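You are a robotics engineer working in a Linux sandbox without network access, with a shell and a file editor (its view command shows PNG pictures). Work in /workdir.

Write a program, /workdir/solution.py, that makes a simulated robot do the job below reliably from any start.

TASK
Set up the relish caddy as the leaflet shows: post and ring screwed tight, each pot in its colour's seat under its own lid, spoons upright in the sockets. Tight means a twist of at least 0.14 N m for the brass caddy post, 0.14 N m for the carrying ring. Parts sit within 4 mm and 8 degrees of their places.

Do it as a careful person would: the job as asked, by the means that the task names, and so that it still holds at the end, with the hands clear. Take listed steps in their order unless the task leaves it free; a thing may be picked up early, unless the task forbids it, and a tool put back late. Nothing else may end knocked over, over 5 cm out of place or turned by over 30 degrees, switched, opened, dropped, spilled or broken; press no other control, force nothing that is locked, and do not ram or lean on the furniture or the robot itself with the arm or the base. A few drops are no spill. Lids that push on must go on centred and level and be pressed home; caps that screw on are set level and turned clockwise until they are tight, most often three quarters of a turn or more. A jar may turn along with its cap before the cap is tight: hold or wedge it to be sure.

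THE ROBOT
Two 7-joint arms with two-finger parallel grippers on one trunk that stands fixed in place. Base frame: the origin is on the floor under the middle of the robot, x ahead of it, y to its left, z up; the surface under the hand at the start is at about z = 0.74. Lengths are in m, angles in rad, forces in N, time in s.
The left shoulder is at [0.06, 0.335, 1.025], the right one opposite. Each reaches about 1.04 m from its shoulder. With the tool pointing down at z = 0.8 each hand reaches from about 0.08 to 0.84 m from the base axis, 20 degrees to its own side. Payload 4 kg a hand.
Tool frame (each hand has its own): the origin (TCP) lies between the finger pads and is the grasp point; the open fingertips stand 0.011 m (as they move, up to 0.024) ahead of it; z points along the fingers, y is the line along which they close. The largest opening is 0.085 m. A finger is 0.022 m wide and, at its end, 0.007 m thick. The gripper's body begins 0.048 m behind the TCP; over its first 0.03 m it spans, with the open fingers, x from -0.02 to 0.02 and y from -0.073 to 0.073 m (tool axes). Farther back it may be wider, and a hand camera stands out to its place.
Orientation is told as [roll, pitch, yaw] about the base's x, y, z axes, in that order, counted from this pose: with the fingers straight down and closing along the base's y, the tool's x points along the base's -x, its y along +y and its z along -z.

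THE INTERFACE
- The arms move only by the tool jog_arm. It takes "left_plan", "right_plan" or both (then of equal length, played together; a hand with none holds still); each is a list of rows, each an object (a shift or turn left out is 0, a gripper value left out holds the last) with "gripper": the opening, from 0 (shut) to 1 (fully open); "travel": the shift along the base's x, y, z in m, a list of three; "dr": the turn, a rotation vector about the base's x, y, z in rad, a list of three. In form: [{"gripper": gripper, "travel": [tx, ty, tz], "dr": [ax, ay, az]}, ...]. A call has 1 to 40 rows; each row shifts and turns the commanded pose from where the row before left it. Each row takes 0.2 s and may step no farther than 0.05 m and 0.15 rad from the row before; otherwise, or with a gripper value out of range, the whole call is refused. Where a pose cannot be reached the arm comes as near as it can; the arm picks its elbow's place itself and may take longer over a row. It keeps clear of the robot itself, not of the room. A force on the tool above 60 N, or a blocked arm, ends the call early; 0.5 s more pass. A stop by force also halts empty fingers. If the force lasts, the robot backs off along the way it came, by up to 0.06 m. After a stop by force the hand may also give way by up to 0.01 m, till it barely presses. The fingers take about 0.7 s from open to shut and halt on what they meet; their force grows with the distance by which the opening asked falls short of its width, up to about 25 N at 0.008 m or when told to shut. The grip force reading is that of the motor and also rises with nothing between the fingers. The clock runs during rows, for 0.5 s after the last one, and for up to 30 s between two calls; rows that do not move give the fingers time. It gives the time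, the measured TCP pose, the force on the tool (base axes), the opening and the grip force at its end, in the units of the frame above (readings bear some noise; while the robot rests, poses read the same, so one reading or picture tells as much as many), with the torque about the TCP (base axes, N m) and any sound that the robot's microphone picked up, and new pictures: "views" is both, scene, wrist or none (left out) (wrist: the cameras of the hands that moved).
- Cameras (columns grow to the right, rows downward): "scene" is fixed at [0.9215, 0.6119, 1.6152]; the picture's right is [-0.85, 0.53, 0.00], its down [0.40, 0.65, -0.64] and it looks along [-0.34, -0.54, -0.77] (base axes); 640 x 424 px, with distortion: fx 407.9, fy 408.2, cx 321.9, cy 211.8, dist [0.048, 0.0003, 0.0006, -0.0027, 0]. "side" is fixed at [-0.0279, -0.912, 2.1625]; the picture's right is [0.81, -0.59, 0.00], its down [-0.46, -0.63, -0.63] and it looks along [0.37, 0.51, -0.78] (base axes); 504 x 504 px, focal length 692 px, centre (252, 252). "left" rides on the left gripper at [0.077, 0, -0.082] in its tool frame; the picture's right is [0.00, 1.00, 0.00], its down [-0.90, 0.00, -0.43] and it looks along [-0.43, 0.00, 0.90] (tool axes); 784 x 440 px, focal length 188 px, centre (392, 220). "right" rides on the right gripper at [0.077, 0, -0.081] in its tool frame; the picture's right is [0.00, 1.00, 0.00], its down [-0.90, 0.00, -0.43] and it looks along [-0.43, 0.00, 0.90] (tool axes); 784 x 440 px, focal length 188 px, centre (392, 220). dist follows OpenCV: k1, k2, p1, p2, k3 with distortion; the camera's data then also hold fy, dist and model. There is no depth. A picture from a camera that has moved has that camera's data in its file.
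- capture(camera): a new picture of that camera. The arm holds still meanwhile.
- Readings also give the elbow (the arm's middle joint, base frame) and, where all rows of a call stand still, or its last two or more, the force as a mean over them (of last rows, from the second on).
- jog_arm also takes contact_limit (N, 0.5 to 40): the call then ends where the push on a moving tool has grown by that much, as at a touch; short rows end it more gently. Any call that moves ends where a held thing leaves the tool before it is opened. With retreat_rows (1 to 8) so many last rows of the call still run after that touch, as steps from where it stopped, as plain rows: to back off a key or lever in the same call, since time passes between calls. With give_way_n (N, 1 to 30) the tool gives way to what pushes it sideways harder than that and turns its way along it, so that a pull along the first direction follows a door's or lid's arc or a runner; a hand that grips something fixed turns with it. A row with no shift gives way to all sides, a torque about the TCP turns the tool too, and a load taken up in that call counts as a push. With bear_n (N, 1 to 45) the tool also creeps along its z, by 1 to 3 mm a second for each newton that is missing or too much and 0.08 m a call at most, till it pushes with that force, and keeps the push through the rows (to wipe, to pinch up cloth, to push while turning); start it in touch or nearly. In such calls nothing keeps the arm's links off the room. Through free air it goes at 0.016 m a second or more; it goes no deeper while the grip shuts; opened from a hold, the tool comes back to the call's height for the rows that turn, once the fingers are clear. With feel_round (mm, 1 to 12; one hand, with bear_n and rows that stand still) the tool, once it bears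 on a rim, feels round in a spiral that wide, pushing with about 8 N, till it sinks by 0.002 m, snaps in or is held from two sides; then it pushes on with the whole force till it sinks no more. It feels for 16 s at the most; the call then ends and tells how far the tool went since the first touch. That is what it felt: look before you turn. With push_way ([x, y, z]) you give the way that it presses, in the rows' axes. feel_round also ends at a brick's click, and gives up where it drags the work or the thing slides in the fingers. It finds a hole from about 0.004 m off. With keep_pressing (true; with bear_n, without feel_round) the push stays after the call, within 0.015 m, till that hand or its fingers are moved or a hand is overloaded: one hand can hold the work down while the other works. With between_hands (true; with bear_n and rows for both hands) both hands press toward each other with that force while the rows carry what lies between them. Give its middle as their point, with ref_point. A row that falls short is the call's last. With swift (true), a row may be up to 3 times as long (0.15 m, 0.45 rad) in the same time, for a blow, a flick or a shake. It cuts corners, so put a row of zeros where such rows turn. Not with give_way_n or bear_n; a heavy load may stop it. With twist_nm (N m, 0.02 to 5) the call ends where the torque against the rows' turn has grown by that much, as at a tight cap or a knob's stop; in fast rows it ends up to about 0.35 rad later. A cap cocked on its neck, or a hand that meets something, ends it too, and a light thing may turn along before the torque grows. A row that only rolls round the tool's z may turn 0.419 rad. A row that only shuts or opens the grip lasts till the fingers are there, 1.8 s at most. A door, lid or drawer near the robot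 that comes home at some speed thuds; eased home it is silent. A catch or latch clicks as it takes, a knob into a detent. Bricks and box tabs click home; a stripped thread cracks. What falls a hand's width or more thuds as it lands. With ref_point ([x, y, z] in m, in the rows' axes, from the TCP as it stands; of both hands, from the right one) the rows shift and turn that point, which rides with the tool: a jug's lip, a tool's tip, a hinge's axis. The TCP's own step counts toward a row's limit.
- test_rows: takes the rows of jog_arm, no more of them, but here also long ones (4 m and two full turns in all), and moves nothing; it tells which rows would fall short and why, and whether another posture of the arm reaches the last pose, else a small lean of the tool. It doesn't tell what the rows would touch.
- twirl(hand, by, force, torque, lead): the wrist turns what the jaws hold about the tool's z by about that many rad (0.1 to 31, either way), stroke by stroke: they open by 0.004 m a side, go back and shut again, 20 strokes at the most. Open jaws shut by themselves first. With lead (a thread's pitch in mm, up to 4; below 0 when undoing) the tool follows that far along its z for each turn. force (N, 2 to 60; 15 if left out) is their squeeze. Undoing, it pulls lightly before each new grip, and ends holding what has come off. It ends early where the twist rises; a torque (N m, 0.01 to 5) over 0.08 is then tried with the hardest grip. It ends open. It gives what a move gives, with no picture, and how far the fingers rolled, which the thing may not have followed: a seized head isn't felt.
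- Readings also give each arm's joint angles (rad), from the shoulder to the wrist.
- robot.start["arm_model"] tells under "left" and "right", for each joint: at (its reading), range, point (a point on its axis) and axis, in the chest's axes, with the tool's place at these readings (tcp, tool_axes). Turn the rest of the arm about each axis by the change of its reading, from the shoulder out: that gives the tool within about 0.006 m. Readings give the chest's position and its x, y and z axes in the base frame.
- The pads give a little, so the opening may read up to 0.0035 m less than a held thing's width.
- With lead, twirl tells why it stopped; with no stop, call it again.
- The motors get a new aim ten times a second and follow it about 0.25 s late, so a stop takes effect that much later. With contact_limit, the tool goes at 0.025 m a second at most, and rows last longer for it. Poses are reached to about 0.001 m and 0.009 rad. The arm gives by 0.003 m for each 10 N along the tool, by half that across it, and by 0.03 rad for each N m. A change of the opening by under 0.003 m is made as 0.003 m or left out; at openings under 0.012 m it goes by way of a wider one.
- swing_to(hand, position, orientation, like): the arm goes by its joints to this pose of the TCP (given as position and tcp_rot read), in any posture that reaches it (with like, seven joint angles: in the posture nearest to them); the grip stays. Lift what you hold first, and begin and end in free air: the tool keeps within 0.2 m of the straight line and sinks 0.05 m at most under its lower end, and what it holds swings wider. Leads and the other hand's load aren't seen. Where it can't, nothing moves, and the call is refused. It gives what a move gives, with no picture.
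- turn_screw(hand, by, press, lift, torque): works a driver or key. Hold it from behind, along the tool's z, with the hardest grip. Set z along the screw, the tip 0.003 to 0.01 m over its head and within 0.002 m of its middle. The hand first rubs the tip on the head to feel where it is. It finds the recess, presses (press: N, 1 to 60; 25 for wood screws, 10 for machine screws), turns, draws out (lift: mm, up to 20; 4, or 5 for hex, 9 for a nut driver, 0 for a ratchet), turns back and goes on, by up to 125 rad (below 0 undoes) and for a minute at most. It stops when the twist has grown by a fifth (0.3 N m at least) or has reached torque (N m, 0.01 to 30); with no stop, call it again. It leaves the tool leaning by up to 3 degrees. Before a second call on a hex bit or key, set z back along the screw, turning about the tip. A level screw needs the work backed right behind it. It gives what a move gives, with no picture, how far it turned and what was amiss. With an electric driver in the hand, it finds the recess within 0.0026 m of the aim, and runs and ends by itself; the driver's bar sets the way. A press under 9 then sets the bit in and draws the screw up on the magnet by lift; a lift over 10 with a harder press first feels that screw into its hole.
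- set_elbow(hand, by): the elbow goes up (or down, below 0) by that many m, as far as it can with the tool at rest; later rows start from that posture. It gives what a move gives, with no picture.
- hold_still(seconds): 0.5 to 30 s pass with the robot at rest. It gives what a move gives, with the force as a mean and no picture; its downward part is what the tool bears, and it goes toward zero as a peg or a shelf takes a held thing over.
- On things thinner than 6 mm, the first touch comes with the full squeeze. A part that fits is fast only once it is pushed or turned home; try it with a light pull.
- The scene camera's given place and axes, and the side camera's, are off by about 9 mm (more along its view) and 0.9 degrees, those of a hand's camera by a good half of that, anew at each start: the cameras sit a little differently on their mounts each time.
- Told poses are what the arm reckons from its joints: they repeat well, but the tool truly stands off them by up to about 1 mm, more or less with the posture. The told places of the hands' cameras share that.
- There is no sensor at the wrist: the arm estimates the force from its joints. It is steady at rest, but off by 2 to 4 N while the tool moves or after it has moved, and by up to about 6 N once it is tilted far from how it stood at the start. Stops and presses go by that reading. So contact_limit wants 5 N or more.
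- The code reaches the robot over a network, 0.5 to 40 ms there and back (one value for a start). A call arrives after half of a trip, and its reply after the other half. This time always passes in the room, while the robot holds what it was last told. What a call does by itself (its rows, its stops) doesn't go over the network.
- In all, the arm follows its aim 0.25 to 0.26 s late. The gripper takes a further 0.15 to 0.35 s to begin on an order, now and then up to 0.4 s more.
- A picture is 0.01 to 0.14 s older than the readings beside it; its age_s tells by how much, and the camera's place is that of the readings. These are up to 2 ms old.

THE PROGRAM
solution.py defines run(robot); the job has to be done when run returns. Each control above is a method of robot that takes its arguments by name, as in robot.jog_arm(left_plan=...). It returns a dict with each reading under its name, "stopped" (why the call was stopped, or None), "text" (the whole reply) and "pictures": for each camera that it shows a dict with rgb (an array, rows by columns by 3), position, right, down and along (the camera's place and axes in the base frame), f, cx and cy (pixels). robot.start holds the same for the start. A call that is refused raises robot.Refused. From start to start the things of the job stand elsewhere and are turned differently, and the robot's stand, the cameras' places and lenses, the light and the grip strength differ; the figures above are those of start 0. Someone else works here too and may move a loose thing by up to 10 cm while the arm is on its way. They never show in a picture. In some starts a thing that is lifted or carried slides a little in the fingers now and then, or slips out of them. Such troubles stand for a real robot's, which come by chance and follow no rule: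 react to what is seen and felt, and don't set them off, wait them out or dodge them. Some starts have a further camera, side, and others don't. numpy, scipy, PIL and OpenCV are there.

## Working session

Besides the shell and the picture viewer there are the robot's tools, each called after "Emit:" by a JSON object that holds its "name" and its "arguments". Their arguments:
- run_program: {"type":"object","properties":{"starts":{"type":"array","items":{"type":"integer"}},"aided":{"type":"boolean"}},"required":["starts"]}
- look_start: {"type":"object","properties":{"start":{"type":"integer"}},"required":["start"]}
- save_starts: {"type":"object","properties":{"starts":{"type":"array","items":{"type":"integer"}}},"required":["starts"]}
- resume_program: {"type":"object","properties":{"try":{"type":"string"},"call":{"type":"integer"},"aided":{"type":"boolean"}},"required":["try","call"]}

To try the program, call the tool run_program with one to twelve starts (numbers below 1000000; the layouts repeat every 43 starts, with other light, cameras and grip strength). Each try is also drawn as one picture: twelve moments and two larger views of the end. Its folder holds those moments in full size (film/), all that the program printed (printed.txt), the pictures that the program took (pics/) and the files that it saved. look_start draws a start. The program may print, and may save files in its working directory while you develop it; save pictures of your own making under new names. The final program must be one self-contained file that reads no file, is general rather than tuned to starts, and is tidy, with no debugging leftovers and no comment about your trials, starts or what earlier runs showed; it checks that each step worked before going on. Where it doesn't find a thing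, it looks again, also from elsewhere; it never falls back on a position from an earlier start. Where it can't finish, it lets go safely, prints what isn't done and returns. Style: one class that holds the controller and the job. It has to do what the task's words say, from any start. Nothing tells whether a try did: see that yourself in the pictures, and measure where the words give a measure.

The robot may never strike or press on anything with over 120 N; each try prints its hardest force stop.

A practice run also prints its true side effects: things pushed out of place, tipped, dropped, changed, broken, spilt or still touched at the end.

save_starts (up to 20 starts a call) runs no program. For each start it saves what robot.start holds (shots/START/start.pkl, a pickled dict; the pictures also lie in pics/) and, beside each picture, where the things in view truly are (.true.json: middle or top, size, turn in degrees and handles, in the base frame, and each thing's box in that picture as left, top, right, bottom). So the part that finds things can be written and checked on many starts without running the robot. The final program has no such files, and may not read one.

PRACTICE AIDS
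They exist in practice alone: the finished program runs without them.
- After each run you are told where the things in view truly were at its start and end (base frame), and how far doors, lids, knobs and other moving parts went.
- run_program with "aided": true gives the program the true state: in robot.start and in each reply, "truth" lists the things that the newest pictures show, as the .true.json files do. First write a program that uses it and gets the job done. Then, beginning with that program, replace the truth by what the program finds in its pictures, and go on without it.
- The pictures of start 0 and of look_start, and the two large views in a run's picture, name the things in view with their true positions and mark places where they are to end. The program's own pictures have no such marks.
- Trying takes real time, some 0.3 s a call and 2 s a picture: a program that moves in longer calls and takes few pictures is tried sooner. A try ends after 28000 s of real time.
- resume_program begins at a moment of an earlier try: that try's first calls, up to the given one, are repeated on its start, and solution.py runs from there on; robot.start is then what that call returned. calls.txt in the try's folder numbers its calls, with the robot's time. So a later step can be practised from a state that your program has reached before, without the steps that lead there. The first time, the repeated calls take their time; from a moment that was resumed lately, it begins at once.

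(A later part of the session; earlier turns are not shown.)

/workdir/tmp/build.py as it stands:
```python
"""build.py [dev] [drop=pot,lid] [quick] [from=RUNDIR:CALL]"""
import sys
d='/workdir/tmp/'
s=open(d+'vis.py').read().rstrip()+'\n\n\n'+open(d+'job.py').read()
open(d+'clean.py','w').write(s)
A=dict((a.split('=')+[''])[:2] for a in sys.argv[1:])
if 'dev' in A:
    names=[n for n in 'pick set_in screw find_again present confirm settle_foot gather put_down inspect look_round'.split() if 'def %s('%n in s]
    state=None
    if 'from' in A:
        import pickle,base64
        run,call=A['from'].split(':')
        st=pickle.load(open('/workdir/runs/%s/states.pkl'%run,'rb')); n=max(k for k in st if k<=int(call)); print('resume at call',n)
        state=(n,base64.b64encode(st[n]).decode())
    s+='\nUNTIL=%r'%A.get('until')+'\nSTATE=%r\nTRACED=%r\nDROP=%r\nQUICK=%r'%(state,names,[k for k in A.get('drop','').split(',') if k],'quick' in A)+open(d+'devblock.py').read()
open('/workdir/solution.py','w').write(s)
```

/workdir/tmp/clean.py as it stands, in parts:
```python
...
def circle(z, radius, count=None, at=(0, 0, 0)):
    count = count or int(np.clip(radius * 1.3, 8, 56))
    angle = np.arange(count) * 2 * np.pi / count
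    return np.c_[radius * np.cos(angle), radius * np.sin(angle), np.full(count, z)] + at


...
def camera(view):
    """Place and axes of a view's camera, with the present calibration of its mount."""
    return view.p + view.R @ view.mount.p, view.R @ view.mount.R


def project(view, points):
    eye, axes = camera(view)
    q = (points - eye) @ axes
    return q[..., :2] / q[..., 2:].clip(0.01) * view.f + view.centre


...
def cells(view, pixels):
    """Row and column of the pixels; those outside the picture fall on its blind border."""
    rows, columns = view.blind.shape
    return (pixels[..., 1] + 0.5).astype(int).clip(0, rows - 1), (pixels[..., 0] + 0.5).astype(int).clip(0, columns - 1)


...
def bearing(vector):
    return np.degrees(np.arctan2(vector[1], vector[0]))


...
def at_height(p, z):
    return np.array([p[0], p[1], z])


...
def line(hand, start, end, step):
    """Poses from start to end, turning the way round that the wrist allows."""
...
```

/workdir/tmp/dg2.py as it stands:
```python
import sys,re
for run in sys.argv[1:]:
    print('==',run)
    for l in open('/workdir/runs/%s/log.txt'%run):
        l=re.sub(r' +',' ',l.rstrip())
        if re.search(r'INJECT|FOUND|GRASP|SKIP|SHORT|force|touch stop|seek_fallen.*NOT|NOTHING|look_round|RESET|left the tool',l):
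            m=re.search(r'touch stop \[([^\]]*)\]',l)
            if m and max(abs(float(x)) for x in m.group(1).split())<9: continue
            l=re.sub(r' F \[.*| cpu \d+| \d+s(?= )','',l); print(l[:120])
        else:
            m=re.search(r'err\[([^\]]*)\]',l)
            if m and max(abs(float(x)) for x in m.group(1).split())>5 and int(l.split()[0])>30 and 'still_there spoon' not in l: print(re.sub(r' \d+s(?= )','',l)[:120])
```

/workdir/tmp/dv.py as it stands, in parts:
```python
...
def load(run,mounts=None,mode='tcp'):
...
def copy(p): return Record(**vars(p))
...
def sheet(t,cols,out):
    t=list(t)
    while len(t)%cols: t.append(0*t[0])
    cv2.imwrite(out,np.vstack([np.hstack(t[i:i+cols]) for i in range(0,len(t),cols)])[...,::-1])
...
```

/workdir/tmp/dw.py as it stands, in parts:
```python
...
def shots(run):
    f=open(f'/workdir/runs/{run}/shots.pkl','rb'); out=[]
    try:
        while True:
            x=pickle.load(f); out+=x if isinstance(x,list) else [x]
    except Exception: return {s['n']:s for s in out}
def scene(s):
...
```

```bash
cd /workdir; python3 tmp/build.py; python3 tmp/dg2.py 020_start16 | head -70; cat runs/020_start16/printed.txt | tail -20
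```

```text
== 020_start16
124 INJECT drop green pot [631.4 3.9 861.1] 2 15
130 FOUND green pot [632.5 3.4 771.5] standing
211 INJECT drop red pot [581.7 10.8 861.3] 9 21
217 FOUND red pot [595.5 -35.0 771.5] standing
317 track red lid NOT 0.09/0.40/1.00 d7.5 err[-53.4 16.4 0.0]
317 seek red lid ok 0.72/0.99/0.90 d46.7 err[-14.9 3.0 0.0]
319 track red lid NOT 0.10/0.47/1.00 d11.3 err[-31.1 1.9 0.0]
328 INJECT drop red lid [611.8 -48.5 862.5] 4 16
334 FOUND red lid [629.0 -92.5 759.0] standing
412 INJECT drop green lid [533.5 148.5 862.4] 17 20
422 FOUND green lid [549.8 70.9 756.2] fallen
426 GRASP green lid right True 0.0499 yaw -111 tilt -30 z 0.7739
435 FOUND green lid [577.3 -117.0 759.0] standing
464 INJECT drop spoon 1 [639.7 39.5 879.3] 6 15
470 seek_fallen spoon 1 ok 0.52/0.97/1.00 err[80.4 -20.3 0.4] tilt 76.1/true 102
474 seek_fallen spoon 1 ok 0.51/0.97/1.00 err[79.5 -19.4 -0.8] tilt 84.0/true 102
474 FOUND spoon 1 [697.5 42.6 752.2] fallen
479 GRASP spoon 1 right True 0.0032 yaw 0 tilt -0 z 0.7681
482 touch stop [2.6 1.9 -47.1]
488 seek_fallen spoon 1 ok 0.68/0.97/1.00 err[64.7 -111.7 74.6] tilt 3.2/true 90
492 seek_fallen spoon 1 ok 0.39/0.97/1.00 err[83.6 -86.1 58.7] tilt 4.3/true 90
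492 FOUND spoon 1 [688.6 -5.1 801.7] fallen
496 GRASP spoon 1 right False 0.0 yaw 6 tilt 15 z 0.8147
502 seek_fallen spoon 1 ok 0.63/0.97/0.96 err[203.4 -93.0 15.5] tilt 81.7/true 90
506 seek_fallen spoon 1 NOT 0.27/0.66/0.95 err[222.8 -86.2 50.5] tilt 62.8/true 90
510 seek_fallen spoon 1 ok 0.57/0.97/1.00 err[203.9 -54.0 51.7] tilt 5.1/true 90
514 seek_fallen spoon 1 ok 0.40/0.97/1.00 err[187.5 -51.0 40.5] tilt 102.1/true 90
514 FOUND spoon 1 [792.5 30.0 783.5] fallen
518 GRASP spoon 1 right False 0.0 yaw 26 tilt 15 z 0.8063
524 seek_fallen spoon 1 ok 0.50/0.81/1.00 err[308.7 -141.6 31.9] tilt 110.3/true 90
528 seek_fallen spoon 1 ok 0.54/0.90/0.75 err[334.5 -163.6 32.2] tilt 81.9/true 90
528 FOUND spoon 1 [939.5 -82.6 775.2] fallen
528 SKIP the spoon 1 is out of reach
530 NOTHING spoon 2
534 seek_fallen spoon 2 ok 0.50/0.92/1.00 err[181.1 -56.6 29.8] tilt 8.3/true 90
538 seek_fallen spoon 2 ok 0.41/0.97/0.91 err[199.2 -49.3 30.1] tilt 10.3/true 90
538 FOUND spoon 2 [804.2 31.7 773.1] fallen
546 seek_fallen spoon 2 ok 0.51/0.75/1.00 err[306.3 -132.3 35.2] tilt 65.2/true 90
550 seek_fallen spoon 2 ok 0.46/0.80/0.57 err[333.5 -147.9 28.6] tilt 87.8/true 90
550 FOUND spoon 2 [938.5 -66.9 771.6] fallen
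550 SKIP the spoon 2 is out of reach
552 NOTHING spoon 3
556 seek_fallen spoon 3 ok 0.44/0.97/1.00 err[132.1 -21.3 -30.6] tilt 106.9/true 24
560 seek_fallen spoon 3 ok 0.45/0.97/1.00 err[117.2 -41.1 -30.5] tilt 95.2/true 24
560 FOUND spoon 3 [594.2 -114.1 773.5] fallen
564 GRASP spoon 3 right True 0.0048 yaw -132 tilt -45 z 0.7890
566 INJECT drop spoon 3 [591.9 -102.7 855.2] 4 40
572 seek_fallen spoon 3 ok 0.58/0.97/1.00 err[63.6 -101.6 51.9] tilt 1.7/true 90
576 seek_fallen spoon 3 NOT 0.35/0.97/1.00 err[54.8 -106.4 25.0] tilt 1.8/true 90
577 SHORT right [-23.9 -173.2 44.1] [0.511, 1.279, -0.632, 0.054, 0.621, 1.81, 2.815] o 0.0
579 SHORT right [-39.0 -63.8 34.9] [0.52, 1.279, -0.627, 0.019, 0.623, 1.836, 2.827] o 0.0
580 seek_fallen spoon 3 ok 0.54/0.95/0.53 err[117.4 -68.1 13.9] tilt 92.8/true 90
584 seek_fallen spoon 3 NOT 0.32/0.91/1.00 err[140.2 -45.2 39.6] tilt 66.5/true 90
588 seek_fallen spoon 3 ok 0.70/0.97/0.87 err[145.1 43.3 36.7] tilt 64.9/true 90
592 seek_fallen spoon 3 ok 0.45/0.97/1.00 err[150.0 65.9 39.4] tilt 103.3/true 90
592 FOUND spoon 3 [755.0 146.9 782.4] fallen
593 SHORT right [51.2 -68.6 -55.8] [0.705, 1.33, -0.538, 0.042, 0.684, 1.527, 2.576] o 0.0221
594 touch stop [56.2 -50.5 -83.9]
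600 seek_fallen spoon 3 ok 0.51/0.97/1.00 err[167.4 163.4 18.8] tilt 80.8/true 90
604 seek_fallen spoon 3 ok 0.59/0.97/1.00 err[161.8 176.6 23.2] tilt 72.3/true 90
604 FOUND spoon 3 [766.8 257.6 766.2] fallen
605 SHORT right [101.3 6.0 -98.4] [0.782, 1.304, -0.421, 0.066, 0.548, 1.487, 2.688] o 0.0221
606 touch stop [111.8 28.8 -121.0]
609 SHORT right [9.1 -1.2 -66.8] [0.681, 1.283, -0.443, 0.023, 0.527, 1.503, 2.882] o 0.0
612 seek_fallen spoon 3 ok 0.62/0.97/1.00 err[91.0 244.5 7.8] tilt 93.1/true 90
616 seek_fallen spoon 3 ok 0.57/0.97/0.94 err[113.3 245.3 5.8] tilt 82.9/true 90
616 FOUND spoon 3 [718.3 326.3 748.8] fallen
617 SHORT right [-58.3 -555.8 33.5] [0.916, 1.276, -0.377, 0.024, 0.506, 1.513, 2.772] o 0.0
622 GRASP spoon 3 left True 0.0035 yaw 185 tilt -0 z 0.7691
SKIP the spoon 1 is out of reach
SKIP the spoon 2 is out of reach
SKIP the spoon 3 does not go into its place
SKIP the spoon 4 does not go into its place
The caddy is set up.
real 4985 cpu 2162 MB 264
```

```bash
cd /workdir; cat tmp/dv.py; grep -n "INJECT drop spoon" runs/020_start1[689]/log.txt runs/01[678]*/log.txt; cat > tmp/t20.py <<'E'
from dw import *
for run in ['020_start16','020_start18','020_start19']:
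    S=shots(run)
    print(run,len(S))
    for n,s in S.items():
        T=[t for t in s['truth'] or [] if t['name']=='relish spoon' and t['tilt']>10]
        if T and n<520: print(n,s['hand'],np.round(s['tcp'],2),[(t['centre'],t['tilt'],t['yaw']) for t in T][:2])
E
cd tmp; python3 t20.py | head -70
```

```text
import sys,pickle,time; sys.path.insert(0,'/workdir/tmp')
from vis import *
SH={'caddy foot':foot_model(),'caddy turntable':turntable_model(),'brass caddy post':post_model(),'carrying ring':ring_model(),'relish spoon':spoon_model()}
for c in COLOURS: SH[c+' relish pot']=pot_model(c); SH[c+' pot lid']=lid_model(c)
HT={'caddy foot':.067,'caddy turntable':.035,'brass caddy post':.094,'carrying ring':.055,'relish spoon':.098}
def newmount(): return Record(p=MOUNT_PLACE.copy(),R=MOUNT_AXES.copy(),margin=15)
def load(run,mounts=None,mode='tcp'):
    mounts=mounts or {h:newmount() for h in('left','right')}; V=[]
    for p in pickle.load(open(f'/workdir/runs/{run}/shots.pkl','rb')):
        h=p['cam']
        if h not in mounts: V.append(None); continue
        v=make_view(p,np.array(p['read'][h+'_position']),p['read'][h+'_opening'],mounts[h])
        if mode=='cam': v.p=np.array(p['position'])-v.R@MOUNT_PLACE
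        v.rgb=p['rgb']; v.tag=p['tag']; v.h=h; v.truth=p['truth']; V.append(v)
    return V,mounts
def tparts(v):
    return [Record(name=t['name'],shape=SH[t['name']],p=np.r_[t['centre'][:2],t['foot_top_z'][0]],R=spin(t['yaw'])) for t in v.truth if t['name'] in SH]
def copy(p): return Record(**vars(p))
def draw(v,parts,others=(),size=None,mask=False,crop=True):
    U=[visible_edges(v,p,others)[1] for p in parts]; u=np.vstack(U); u=u[~v.blind[cells(v,u)]]
    if crop and len(u):
        c=(u.min(0)+u.max(0))/2; h=(u.max(0)-u.min(0)).max()/2+8; k=size/(2*h); M=np.array([[k,0,size/2-k*c[0]],[0,k,size/2-k*c[1]]]); sz=(size,size)
    else: M=np.array([[1.,0,0],[0,1,0]]); sz=(784,356) if not crop else (size,size)
    im=v.rgb.copy()
    if mask: im[v.blind]=im[v.blind]*0.7+np.array([0,0,70])
    im=cv2.warpAffine(im,M,sz,flags=cv2.INTER_CUBIC); im=(255*(im/255.)**.7).astype(np.uint8)
    for p in u: cv2.circle(im,tuple(np.round((M@[*p,1])*16).astype(int)),18 if crop else 8,(255,0,255),-1,cv2.LINE_AA,4)
    return im
def sheet(t,cols,out):
    t=list(t)
    while len(t)%cols: t.append(0*t[0])
    cv2.imwrite(out,np.vstack([np.hstack(t[i:i+cols]) for i in range(0,len(t),cols)])[...,::-1])
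RUNS=['012_start%d'%s for s in(103,118,49,58,138,175)]
def mstr(m): return str(np.round((m.p-MOUNT_PLACE)*1000,1))+str(np.round(np.degrees(Rotation.from_matrix(m.R@MOUNT_AXES.T).as_rotvec()),2))
runs/020_start16/log.txt:232:464 786s   INJECT drop spoon 1 [639.7 39.5 879.3] 6 15
runs/020_start16/log.txt:303:566 1200s   INJECT drop spoon 3 [591.9 -102.7 855.2] 4 40
runs/020_start18/log.txt:241:465 748s   INJECT drop spoon 1 [664.5 -56.9 878.4] 4 15
runs/020_start18/log.txt:333:555 1037s   INJECT drop spoon 3 [712.0 -202.9 879.4] 2 19
runs/020_start19/log.txt:214:430 681s   INJECT drop spoon 1 [676.0 -39.0 879.0] 4 15
runs/020_start19/log.txt:376:563 1181s   INJECT drop spoon 3 [565.2 56.6 862.8] 17 19
020_start16 256
468 right [ 0.69 -0.01  0.87] [([0.618, 0.062, 0.753], 102, 146.0)]
470 right [0.63 0.08 0.87] [([0.618, 0.062, 0.753], 102, 146.0)]
472 right [ 0.66 -0.02  0.86] [([0.618, 0.062, 0.753], 102, 146.0)]
474 right [0.64 0.08 0.86] [([0.618, 0.062, 0.753], 102, 146.0)]
486 right [ 0.64 -0.16  0.87] [([0.605, 0.081, 0.743], 90, 120.0), ([0.479, -0.063, 0.805], 27, 150.0)]
488 right [ 0.63 -0.05  0.87] [([0.605, 0.081, 0.743], 90, 120.0), ([0.479, -0.063, 0.805], 27, 150.0)]
490 right [ 0.72 -0.08  0.88] [([0.605, 0.081, 0.743], 90, 120.0), ([0.479, -0.063, 0.805], 27, 150.0)]
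492 right [0.68 0.02 0.86] [([0.605, 0.081, 0.743], 90, 120.0), ([0.479, -0.063, 0.805], 27, 150.0)]
500 right [ 0.65 -0.07  0.87] [([0.605, 0.081, 0.743], 90, 120.0), ([0.48, -0.071, 0.804], 25, 153.0)]
502 right [0.63 0.04 0.87] [([0.605, 0.081, 0.743], 90, 120.0), ([0.48, -0.071, 0.804], 25, 153.0)]
504 right [ 0.77 -0.07  0.86] [([0.605, 0.081, 0.743], 90, 120.0), ([0.48, -0.071, 0.804], 25, 153.0)]
506 right [0.75 0.03 0.86] [([0.605, 0.081, 0.743], 90, 120.0), ([0.48, -0.071, 0.804], 25, 153.0)]
508 right [ 0.65 -0.07  0.96] [([0.605, 0.081, 0.743], 90, 120.0), ([0.48, -0.071, 0.804], 25, 153.0)]
510 right [0.63 0.04 0.96] [([0.605, 0.081, 0.743], 90, 120.0), ([0.48, -0.071, 0.804], 25, 153.0)]
512 right [ 0.77 -0.04  0.86] [([0.605, 0.081, 0.743], 90, 120.0), ([0.48, -0.071, 0.804], 25, 153.0)]
514 right [0.75 0.07 0.86] [([0.605, 0.081, 0.743], 90, 120.0), ([0.48, -0.071, 0.804], 25, 153.0)]
020_start18 176
469 right [ 0.72 -0.1   0.87] [([0.772, -0.086, 0.752], 102, -101.0)]
471 right [ 0.69 -0.    0.87] [([0.772, -0.086, 0.752], 102, -101.0)]
473 right [ 0.7  -0.19  0.88] [([0.772, -0.086, 0.752], 102, -101.0)]
475 right [ 0.7  -0.08  0.86] [([0.772, -0.086, 0.752], 102, -101.0)]
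484 right [ 0.69 -0.18  0.87] [([0.774, -0.085, 0.752], 103, -100.0)]
486 right [ 0.69 -0.07  0.87] [([0.774, -0.085, 0.752], 103, -100.0)]
488 right [ 0.72 -0.08  0.86] [([0.774, -0.085, 0.752], 103, -100.0)]
490 right [0.7  0.03 0.86] [([0.774, -0.085, 0.752], 103, -100.0)]
496 right [ 0.72 -0.08  0.87] [([0.774, -0.085, 0.752], 103, -100.0)]
499 right [0.71 0.03 0.87] [([0.774, -0.085, 0.752], 103, -100.0)]
501 right [ 0.81 -0.01  0.86] [([0.774, -0.085, 0.752], 103, -100.0)]
503 right [0.76 0.07 0.86] [([0.774, -0.085, 0.752], 103, -100.0)]
511 right [0.79 0.02 0.96] [([0.781, -0.09, 0.751], 101, -108.0)]
513 right [0.76 0.06 0.96] [([0.781, -0.09, 0.751], 101, -108.0)]
515 right [0.77 0.   0.86] [([0.781, -0.09, 0.751], 101, -108.0)]
518 right [0.74 0.11 0.86] [([0.781, -0.09, 0.751], 101, -108.0)]
020_start19 235
434 right [ 0.72 -0.09  0.87] [([0.768, -0.084, 0.744], 89, 0.0)]
436 right [0.68 0.   0.87] [([0.768, -0.084, 0.744], 89, 0.0)]
438 right [ 0.74 -0.16  0.86] [([0.768, -0.084, 0.744], 89, 0.0)]
440 right [ 0.73 -0.05  0.86] [([0.768, -0.084, 0.744], 89, 0.0)]
446 right [ 0.72 -0.15  0.88] [([0.768, -0.084, 0.744], 89, 0.0)]
448 right [ 0.71 -0.04  0.87] [([0.768, -0.084, 0.744], 89, 0.0)]
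454 right [ 0.72 -0.14  0.88] [([0.768, -0.084, 0.744], 89, 0.0)]
456 right [ 0.71 -0.03  0.87] [([0.768, -0.084, 0.744], 89, 0.0)]
463 right [ 0.72 -0.14  0.87] [([0.769, -0.084, 0.743], 90, 1.0)]
465 right [ 0.71 -0.03  0.87] [([0.769, -0.084, 0.743], 90, 1.0)]
467 right [ 0.71 -0.08  0.86] [([0.769, -0.084, 0.743], 90, 1.0)]
469 right [0.69 0.03 0.86] [([0.769, -0.084, 0.743], 90, 1.0)]
479 right [ 0.73 -0.06  0.87] [([0.769, -0.084, 0.743], 90, 1.0)]
481 right [0.72 0.01 0.87] [([0.769, -0.084, 0.743], 90, 1.0)]
483 right [0.73 0.02 0.87] [([0.769, -0.084, 0.743], 90, 1.0)]
485 right [0.72 0.04 0.88] [([0.769, -0.084, 0.743], 90, 1.0)]
494 right [0.74 0.06 0.88] [([0.769, -0.084, 0.743], 90, 1.0)]
496 right [0.69 0.15 0.91] [([0.769, -0.084, 0.743], 90, 1.0)]
498 right [0.73 0.12 0.86] [([0.769, -0.084, 0.743], 90, 1.0)]
500 right [0.66 0.19 0.91] [([0.769, -0.084, 0.743], 90, 1.0)]
507 right [0.74 0.12 0.87] [([0.769, -0.084, 0.743], 90, 1.0)]
509 right [0.66 0.19 0.91] [([0.769, -0.084, 0.743], 90, 1.0)]
511 right [0.72 0.12 0.9 ] [([0.769, -0.084, 0.743], 90, 1.0)]
513 right [0.67 0.19 0.91] [([0.769, -0.084, 0.743], 90, 1.0)]
```

```bash
cd /workdir/tmp; cat > t21.py <<'E'
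from dw import *
ims=[]
for run,ns in [('020_start16',(468,470)),('020_start16',(500,502)),('020_start18',(469,475)),('020_start19',(434,440))]:
    S=shots(run)
    for n in ns:
        job,v=scene(S[n]); im=np.ascontiguousarray(v.rgb.copy())
        for t in v.truth:
            if t['name']=='relish spoon' and t['tilt']>10:
                u=project(v,np.array(t['centre'])); cv2.circle(im,tuple(np.int32(u)),3,(255,0,255),1)
        ims.append(im)
sheet(ims,2,'/workdir/tmp/a.png')
E
python3 t21.py
```

```text
(no output)
```

View /workdir/tmp/a.png

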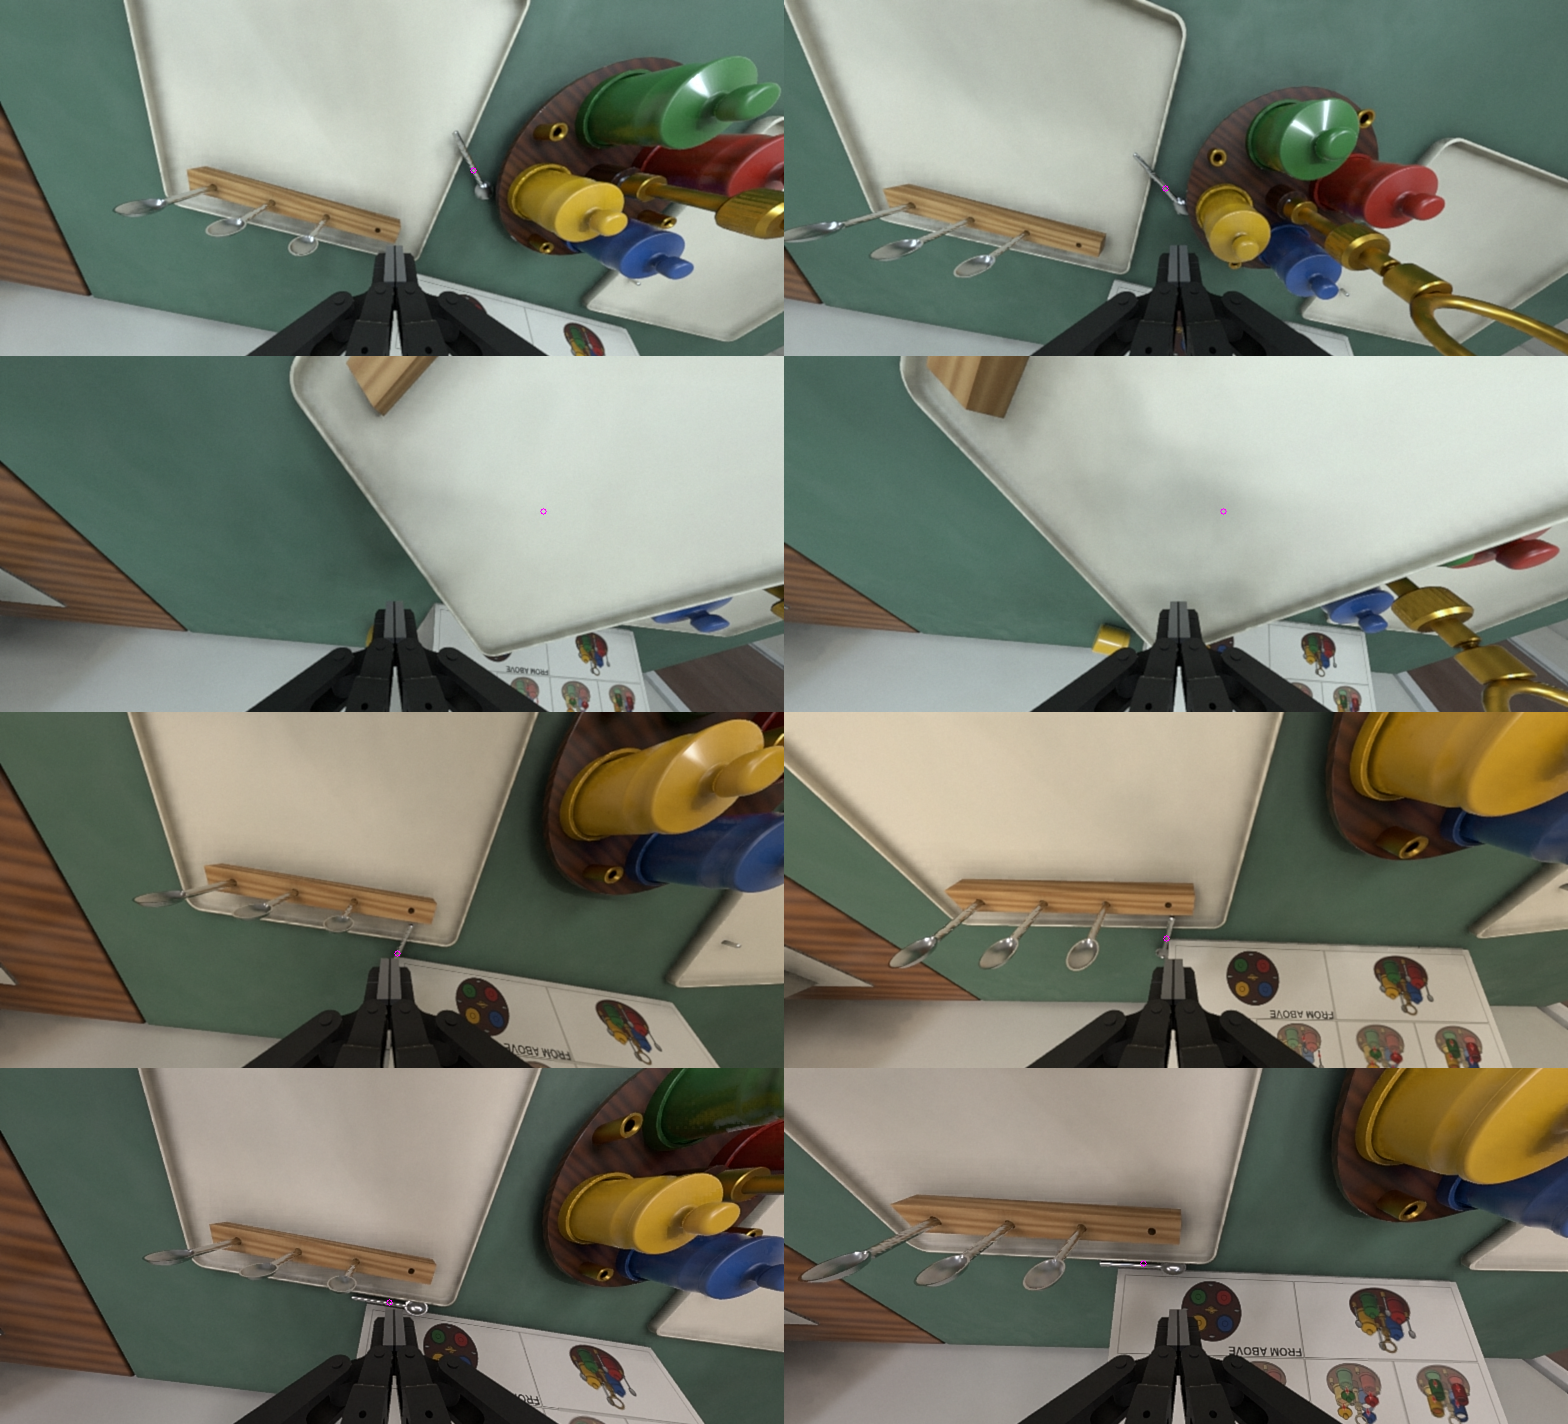

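```bash
cd /workdir; grep -n -B3 -A4 "left the tool" runs/01[5-9]*/log.txt runs/02*/log.txt | cut -c1-230 | head -70; grep -h SLID runs/01[5-9]*/log.txt | grep spoon | cut -c1-120 | head -20
```

```text
runs/018_start4/log.txt-100-169 454s   touch free [0.3 0.2 0.0] F [1.0, 1.5, 0.8]
runs/018_start4/log.txt-101-170 456s   touch free [-0.1 0.8 -2.3] F [1.2, 0.9, 4.5]
runs/018_start4/log.txt-102-172 459s put_down
runs/018_start4/log.txt:103:   | 173 jog_arm stopped in row 4 (left hand): the held thing left the tool; the commanded pose is now the measured one
runs/018_start4/log.txt-104-173 460s   SHORT left [106.2 348.2 -62.7] [0.093, 0.679, -0.581, 1.527, 0.401, 1.061, 1.171] o 0.0
runs/018_start4/log.txt-105-175 463s find_again ring
runs/018_start4/log.txt-106-179 468s      seek_fallen ring NOT 0.45/0.97/0.30 err[121.3 -164.1 17.2] tilt 108.5/true 97 dyaw -11.1
runs/018_start4/log.txt-107-183 497s      seek_fallen ring ok 0.54/0.99/1.00 err[0.2 -0.4 2.1] tilt 96.8/true 97 dyaw 0.1
--
runs/019_start10/log.txt-70-176 465s      still_there green pot 0.75/0.56/0.98 d[1.1 0.1 0.0]  err[1.7 -1.6 0.5]
runs/019_start10/log.txt-71-179 468s      measure_load green pot ok 0.80/0.54/0.79 d0.6 err[-0.4 -1.8 0.2] tilt 1.0/true 0
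runs/019_start10/log.txt-72-179 468s set_in green pot
runs/019_start10/log.txt:73:   | 180 jog_arm stopped in row 4 (right hand): the held thing left the tool; the commanded pose is now the measured one
runs/019_start10/log.txt-74-180 470s   SHORT right [-16.4 262.0 -40.5] [-0.223, 0.731, -0.857, 1.808, 1.342, 0.717, 1.74] o 0.0392
runs/019_start10/log.txt-75-180 470s find_again green pot
runs/019_start10/log.txt-76-184 474s      seek_fallen green pot ok 0.72/0.95/1.00 err[1.2 -1.5 0.7]
runs/019_start10/log.txt-77-184 474s   FOUND green pot [632.2 -193.5 771.5] standing cpu 42
--
runs/019_start12/log.txt-21-38 101s      still_there turntable 0.71/0.99/0.75 d[-0.0 0.2 0.0]  err[0.3 0.8 0.5] dyaw 0.3
runs/019_start12/log.txt-22-41 104s      measure_load turntable ok 0.69/0.99/0.67 d0.3 err[0.6 0.7 0.1] dyaw 0.3
runs/019_start12/log.txt-23-41 104s set_in turntable
runs/019_start12/log.txt:24:   | 42 jog_arm stopped in row 3 (left hand): the held thing left the tool; the commanded pose is now the measured one
runs/019_start12/log.txt-25-42 106s   SHORT left [-17.2 -343.6 -11.4] [-0.374, 0.923, -0.579, 1.084, 0.48, 1.251, 2.419] o 0.0
runs/019_start12/log.txt-26-42 106s find_again turntable
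runs/019_start12/log.txt-27-46 109s      seek_fallen turntable ok 0.75/1.00/1.00 err[-0.1 0.5 0.7] dyaw 0.2
runs/019_start12/log.txt-28-46 109s   FOUND turntable [664.9 404.5 761.5] standing cpu 38
--
runs/020_start16/log.txt-343-620 1441s   touch stop [-0.5 -0.1 -4.3] F [-0.7, 2.7, 2.0]
runs/020_start16/log.txt-344-622 1443s   GRASP spoon 3 left True 0.0035 yaw 185 tilt -0 z 0.7691
runs/020_start16/log.txt-345-623 1444s put_down
runs/020_start16/log.txt:346:   | 624 jog_arm left hand out of reach, approached as far as the arm can: row 13 (row 13: the arm would meet the other arm; short by 0.012 m and 0.0 rad) | stopped in row 13 (left hand): the held thin
runs/020_start16/log.txt-347-624 1450s   SHORT left [-87.2 -289.3 -103.5] [-0.154, 1.218, -1.454, 0.946, 1.25, 1.66, -0.951] o 0.0
runs/020_start16/log.txt-348-626 1454s find_again spoon 3
runs/020_start16/log.txt-349-   | 627 jog_arm the left wrist leant on something, up to 31 N | stops so far: 1, the hardest at 64 N | stopped in row 6 (left hand): the force on the tool passed its limit at 64 N (the readings are fr
runs/020_start16/log.txt-350-627 1455s   SHORT left [-101.5 252.1 -7.5] [-0.536, 1.086, -1.705, 1.47, 1.34, 1.581, -0.829] o 0.0339
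--
runs/020_start18/log.txt-43-81 174s      track ring ok 0.78/0.99/1.00 d0.4 err[0.3 -0.4 1.0] dyaw -1.0
runs/020_start18/log.txt-44-84 177s      still_there ring 0.67/0.99/1.00 d[-0.6 0.2 0.0]  err[-0.3 -0.1 1.0] dyaw -0.1
runs/020_start18/log.txt-45-86 180s find_again ring
runs/020_start18/log.txt:46:   | 87 jog_arm stopped in row 1 (left hand): the held thing left the tool; the commanded pose is now the measured one
runs/020_start18/log.txt-47-87 181s   SHORT left [58.5 -45.6 37.2] [-0.333, 0.766, -0.682, 1.655, 0.574, 0.927, 0.799] o 0.0
runs/020_start18/log.txt-48-90 184s      seek_fallen ring ok 0.64/0.99/1.00 err[0.3 -0.5 2.1] dyaw -0.7
runs/020_start18/log.txt-49-90 184s   FOUND ring [543.3 288.5 772.0] standing cpu 35
runs/020_start18/log.txt-50-90 184s pick ring
--
runs/020_start19/log.txt-96-198 353s set_in red pot
runs/020_start19/log.txt-97-199 358s   INJECT drop red pot [542.7 105.5 829.3] 18 21
runs/020_start19/log.txt-98-201 361s put_down
runs/020_start19/log.txt:99:   | 202 jog_arm stopped in row 2 (right hand): the held thing left the tool; the commanded pose is now the measured one
runs/020_start19/log.txt-100-202 363s   SHORT right [65.8 -283.8 -52.6] [0.246, 0.934, -1.016, 1.614, 1.457, 0.881, 1.822] o 0.0235
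runs/020_start19/log.txt-101-204 366s find_again red pot
runs/020_start19/log.txt-102-208 372s      seek_fallen red pot ok 0.84/0.96/0.82 err[0.3 -0.4 1.3] tilt 0.6/true 0
runs/020_start19/log.txt-103-208 372s   FOUND red pot [541.8 105.9 795.5] mounted cpu 38
--
runs/020_start19/log.txt-397-579 1216s   GRASP spoon 3 right True 0.0032 yaw -91 tilt -45 z 0.7706
runs/020_start19/log.txt-398-   | 580 jog_arm stops so far: 3, the hardest at 60 N
runs/020_start19/log.txt-399-580 1217s set_in spoon 3
runs/020_start19/log.txt:400:   | 581 jog_arm stops so far: 3, the hardest at 60 N | stopped in row 11 (right hand): the held thing left the tool; the commanded pose is now the measured one
runs/020_start19/log.txt-401-581 1220s   SHORT right [61.2 97.4 -16.0] [0.579, 0.719, 0.522, 1.564, 2.257, -1.269, -0.869] o 0.0
runs/020_start19/log.txt-402-581 1220s find_again spoon 3
runs/020_start19/log.txt-403-   | 582 jog_arm stops so far: 3, the hardest at 60 N
runs/020_start19/log.txt-404-   | 584 jog_arm stops so far: 3, the hardest at 60 N
--
runs/020_start19/log.txt-435-   | 604 jog_arm stops so far: 3, the hardest at 60 N
runs/020_start19/log.txt-436-604 1330s set_in spoon 3
runs/020_start19/log.txt-437-   | 605 set_elbow right hand out of reach, approached as far as the arm can: row 1 | stops so far: 3, the hardest at 60 N
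runs/020_start19/log.txt:438:   | 606 jog_arm stops so far: 3, the hardest at 60 N | stopped in row 4 (right hand): the held thing left the tool; the commanded pose is now the measured one
runs/020_start19/log.txt-439-606 1333s   SHORT right [93.1 200.4 -0.9] [0.33, 0.51, 0.389, 2.042, 2.122, -0.867, -0.836] o 0.0
runs/020_start19/log.txt-440-606 1333s find_again spoon 3
runs/020_start19/log.txt-441-   | 607 jog_arm stops so far: 3, the hardest at 60 N
```

```bash
cd /workdir; python3 - <<'E'
import json,glob,numpy as np
f=sorted(glob.glob('shots/*/pics/*scene*.true.json'))
print(len(f)); d=json.load(open(f[0])); 
L=d if isinstance(d,list) else d.get('things',d)
for t in L: print({k:v for k,v in t.items() if k not in('box',)}) if 'pot' not in t['name'] else 0
E
```

```text
46
{'name': 'caddy foot', 'centre': [0.654, 0.047, 0.773], 'size': [0.14, 0.14, 0.067], 'yaw': -12.0, 'tilt': 0, 'foot_top_z': [0.74, 0.807]}
{'name': 'caddy turntable', 'centre': [0.671, 0.398, 0.761], 'size': [0.196, 0.196, 0.035], 'yaw': -55.0, 'tilt': 0, 'foot_top_z': [0.744, 0.779]}
{'name': 'relish spoon', 'centre': [0.762, -0.17, 0.793], 'size': [0.021, 0.007, 0.098], 'yaw': -90.0, 'tilt': 0, 'foot_top_z': [0.744, 0.842]}
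{'name': 'relish spoon', 'centre': [0.762, -0.23, 0.793], 'size': [0.021, 0.007, 0.098], 'yaw': -90.0, 'tilt': 0, 'foot_top_z': [0.744, 0.842]}
{'name': 'relish spoon', 'centre': [0.762, -0.29, 0.793], 'size': [0.021, 0.007, 0.098], 'yaw': -90.0, 'tilt': 0, 'foot_top_z': [0.744, 0.842]}
{'name': 'relish spoon', 'centre': [0.762, -0.35, 0.793], 'size': [0.021, 0.007, 0.098], 'yaw': -90.0, 'tilt': 0, 'foot_top_z': [0.744, 0.842]}
{'name': 'brass caddy post', 'centre': [0.745, 0.247, 0.791], 'size': [0.026, 0.026, 0.094], 'yaw': -90.0, 'tilt': 0, 'foot_top_z': [0.744, 0.838]}
{'name': 'carrying ring', 'centre': [0.595, 0.248, 0.771], 'size': [0.044, 0.016, 0.055], 'yaw': -90.0, 'tilt': 0, 'foot_top_z': [0.744, 0.799]}
```

```bash
cd /workdir/tmp; cat > t22.py <<'E'
from dw import *
def ortho(v,p,R,z,half=(0.2,0.2),res=0.0005,at=(0,0)):
    xs=np.arange(-half[0],half[0],res)+at[0]; ys=np.arange(-half[1],half[1],res)+at[1]
    G=np.stack(np.meshgrid(xs,ys),-1); P=at_height(p,z)+G[...,:1]*R[:,0]+G[...,1:]*R[:,1]
    return cv2.remap(v.rgb,np.float32(project(v,P)),None,cv2.INTER_CUBIC)
if __name__=='__main__':
  ims=[]
  for run in ['019_start8','019_start10','019_start11','019_start12','019_start13','020_start18']:
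    S=shots(run)
    L=[n for n,s in S.items() if s['hand']=='right']
    last=[n for n in S if n>60][0]; job,_=scene(S[last]); rack=job.rack; m=[s for n,s in S.items() if s['hand']=='right' and n>100][0]['mount']
    n=L[1]; s=dict(S[n]); s['mount']=m; _,v=scene(s)
    print(run,np.round(rack.p,3),bearing(rack.R[:,0]),n,np.round(s['tcp'],2))
    im=ortho(v,rack.p,rack.R,0.752,(0.2,0.2),0.0008,(0,0)); 
    for k in range(0,500,25): cv2.line(im,(k,0),(k,6 if k%125 else 14),(255,0,0)); cv2.line(im,(0,k),(6 if k%125 else 14,k),(255,0,0))
    ims.append(im)
  sheet(ims,3,'/workdir/tmp/a.png')
E
python3 t22.py
```

```text
019_start8 [ 0.711 -0.073  0.744] -93.34786584151657 5 [ 0.64 -0.1   0.96]
019_start10 [ 0.76  -0.194  0.744] -90.90005912055949 5 [ 0.64 -0.1   0.96]
019_start11 [ 0.764 -0.184  0.744] -89.44319247506034 5 [ 0.64 -0.1   0.96]
019_start12 [ 0.758 -0.22   0.744] -88.7672238896807 5 [ 0.64 -0.1   0.96]
019_start13 [ 0.762 -0.118  0.744] -89.37296780456337 5 [ 0.64 -0.1   0.96]
020_start18 [ 0.707 -0.174  0.744] -89.99540178766598 5 [ 0.64 -0.1   0.96]
```

View /workdir/tmp/a.png

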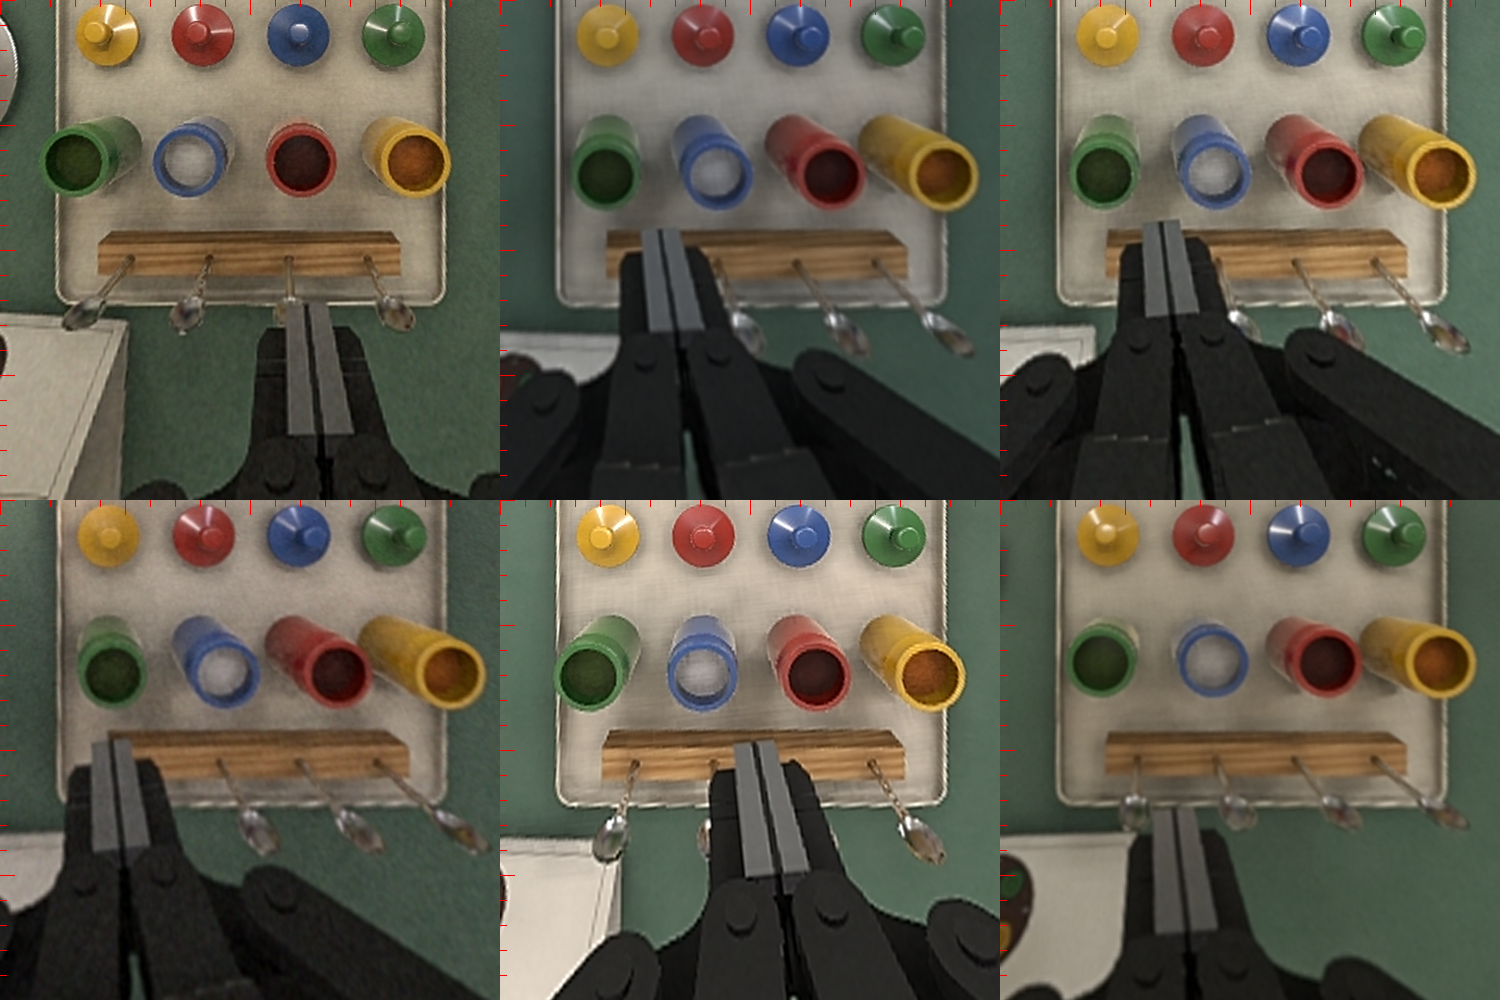

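```bash
cd /workdir/tmp; cat > t23.py <<'E'
from t22 import *
import matplotlib; matplotlib.use('Agg'); import matplotlib.pyplot as plt
fig,ax=plt.subplots(4,2,figsize=(15,12))
for c,run in enumerate(['019_start13','019_start8']):
    S=shots(run); L=[n for n,s in S.items() if s['hand']=='right' and n>380][:400]
    job,_=scene(S[[n for n in S if n>60][0]]); rack=job.rack
    for n in L[::3]:
        _,v=scene(S[n]); eye=camera(v)[0]; e=(eye-rack.p)@rack.R
        if eye[2]<0.85: continue
        for r,(a,b,t) in enumerate([((0,0.03),(0,0.06),(0.1,0)),((0,-0.25),(0,-0.2),(0.1,0)),((0.135,-0.09),(0.175,-0.09),(0,0.06)),((-0.175,-0.09),(-0.135,-0.09),(0,0.06))]):
            s=np.linspace(0,1,100)[:,None]*(np.subtract(b,a))+a; G=s[None]+np.linspace(-1,1,15)[:,None,None]*np.array(t)
            P=at_height(rack.p,0.752)+G[...,:1]*rack.R[:,0]+G[...,1:]*rack.R[:,1]; u=project(v,P)
            if v.blind[cells(v,u)].mean()>0.3: continue
            pr=np.median(cv2.remap(v.rgb,np.float32(u),None,cv2.INTER_CUBIC)[...,0],0); k=1 if r<2 else 0
            ang=np.degrees(np.arctan2(s[50,k]-e[k],e[2]-0.008))
            ax[r,c].plot(s[:,k]*1000,pr,color=plt.cm.jet((ang+60)/120),lw=.7)
plt.tight_layout(); plt.savefig('a.png',dpi=80)
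E
python3 t23.py
```

```text
Traceback (most recent call last):
  File "/workdir/tmp/t23.py", line 2, in <module>
    import matplotlib; matplotlib.use('Agg'); import matplotlib.pyplot as plt
    ^^^^^^^^^^^^^^^^^
ModuleNotFoundError: No module named 'matplotlib'
```

View /workdir/tmp/a.png

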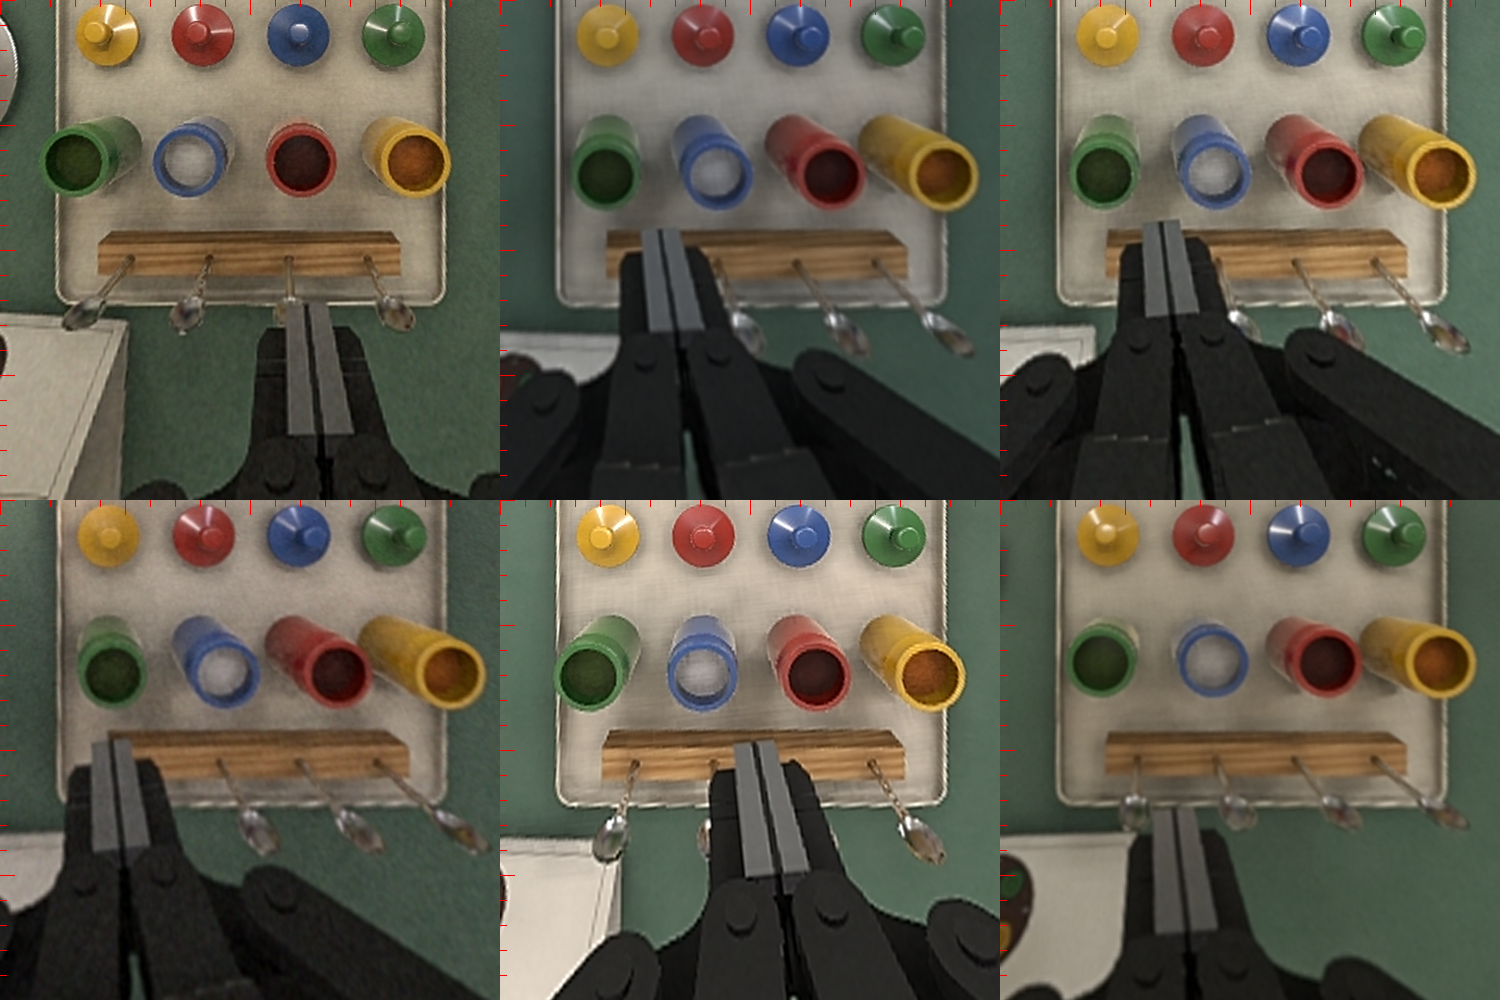

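```bash
cd /workdir/tmp; cat > t23.py <<'E'
from t22 import *
R_=[((0,0.03),(0,0.06),(0.1,0)),((0,-0.23),(0,-0.20),(0.1,0)),((0.14,-0.09),(0.17,-0.09),(0,0.06)),((-0.17,-0.09),(-0.14,-0.09),(0,0.06))]
out=[np.zeros((400,300,3),np.uint8) for _ in R_]
for c,run in enumerate(['019_start13','019_start8','019_start10']):
    S=shots(run); L=[n for n,s in S.items() if n>330]
    job,_=scene(S[[n for n in S if n>60][0]]); rack=job.rack
    for n in L:
        _,v=scene(S[n]); eye=camera(v)[0]; e=(eye-rack.p)@rack.R
        for r,(a,b,t) in enumerate(R_):
            s=np.linspace(0,1,300)[:,None]*(np.subtract(b,a))+a; G=s[None]+np.linspace(-1,1,15)[:,None,None]*np.array(t)
            P=at_height(rack.p,0.754)+G[...,:1]*rack.R[:,0]+G[...,1:]*rack.R[:,1]; u=project(v,P)
            if v.blind[cells(v,u)].mean()>0.3 or np.linalg.norm(P[7,150]-eye)>0.3: continue
            pr=np.median(cv2.remap(v.rgb,np.float32(u),None,cv2.INTER_CUBIC),0); k=1 if r<2 else 0
            tn=(s[150,k]-e[k])/(e[2]-0.010); y=int(200+tn*110)
            if 3<y<396: out[r][y-3:y+3]=pr
for o in out:
    for k in range(0,300,50): cv2.line(o,(k,0),(k,10),(255,0,0))
sheet(out,4,'a.png')
E
python3 t23.py
```

```text
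(no output)
```

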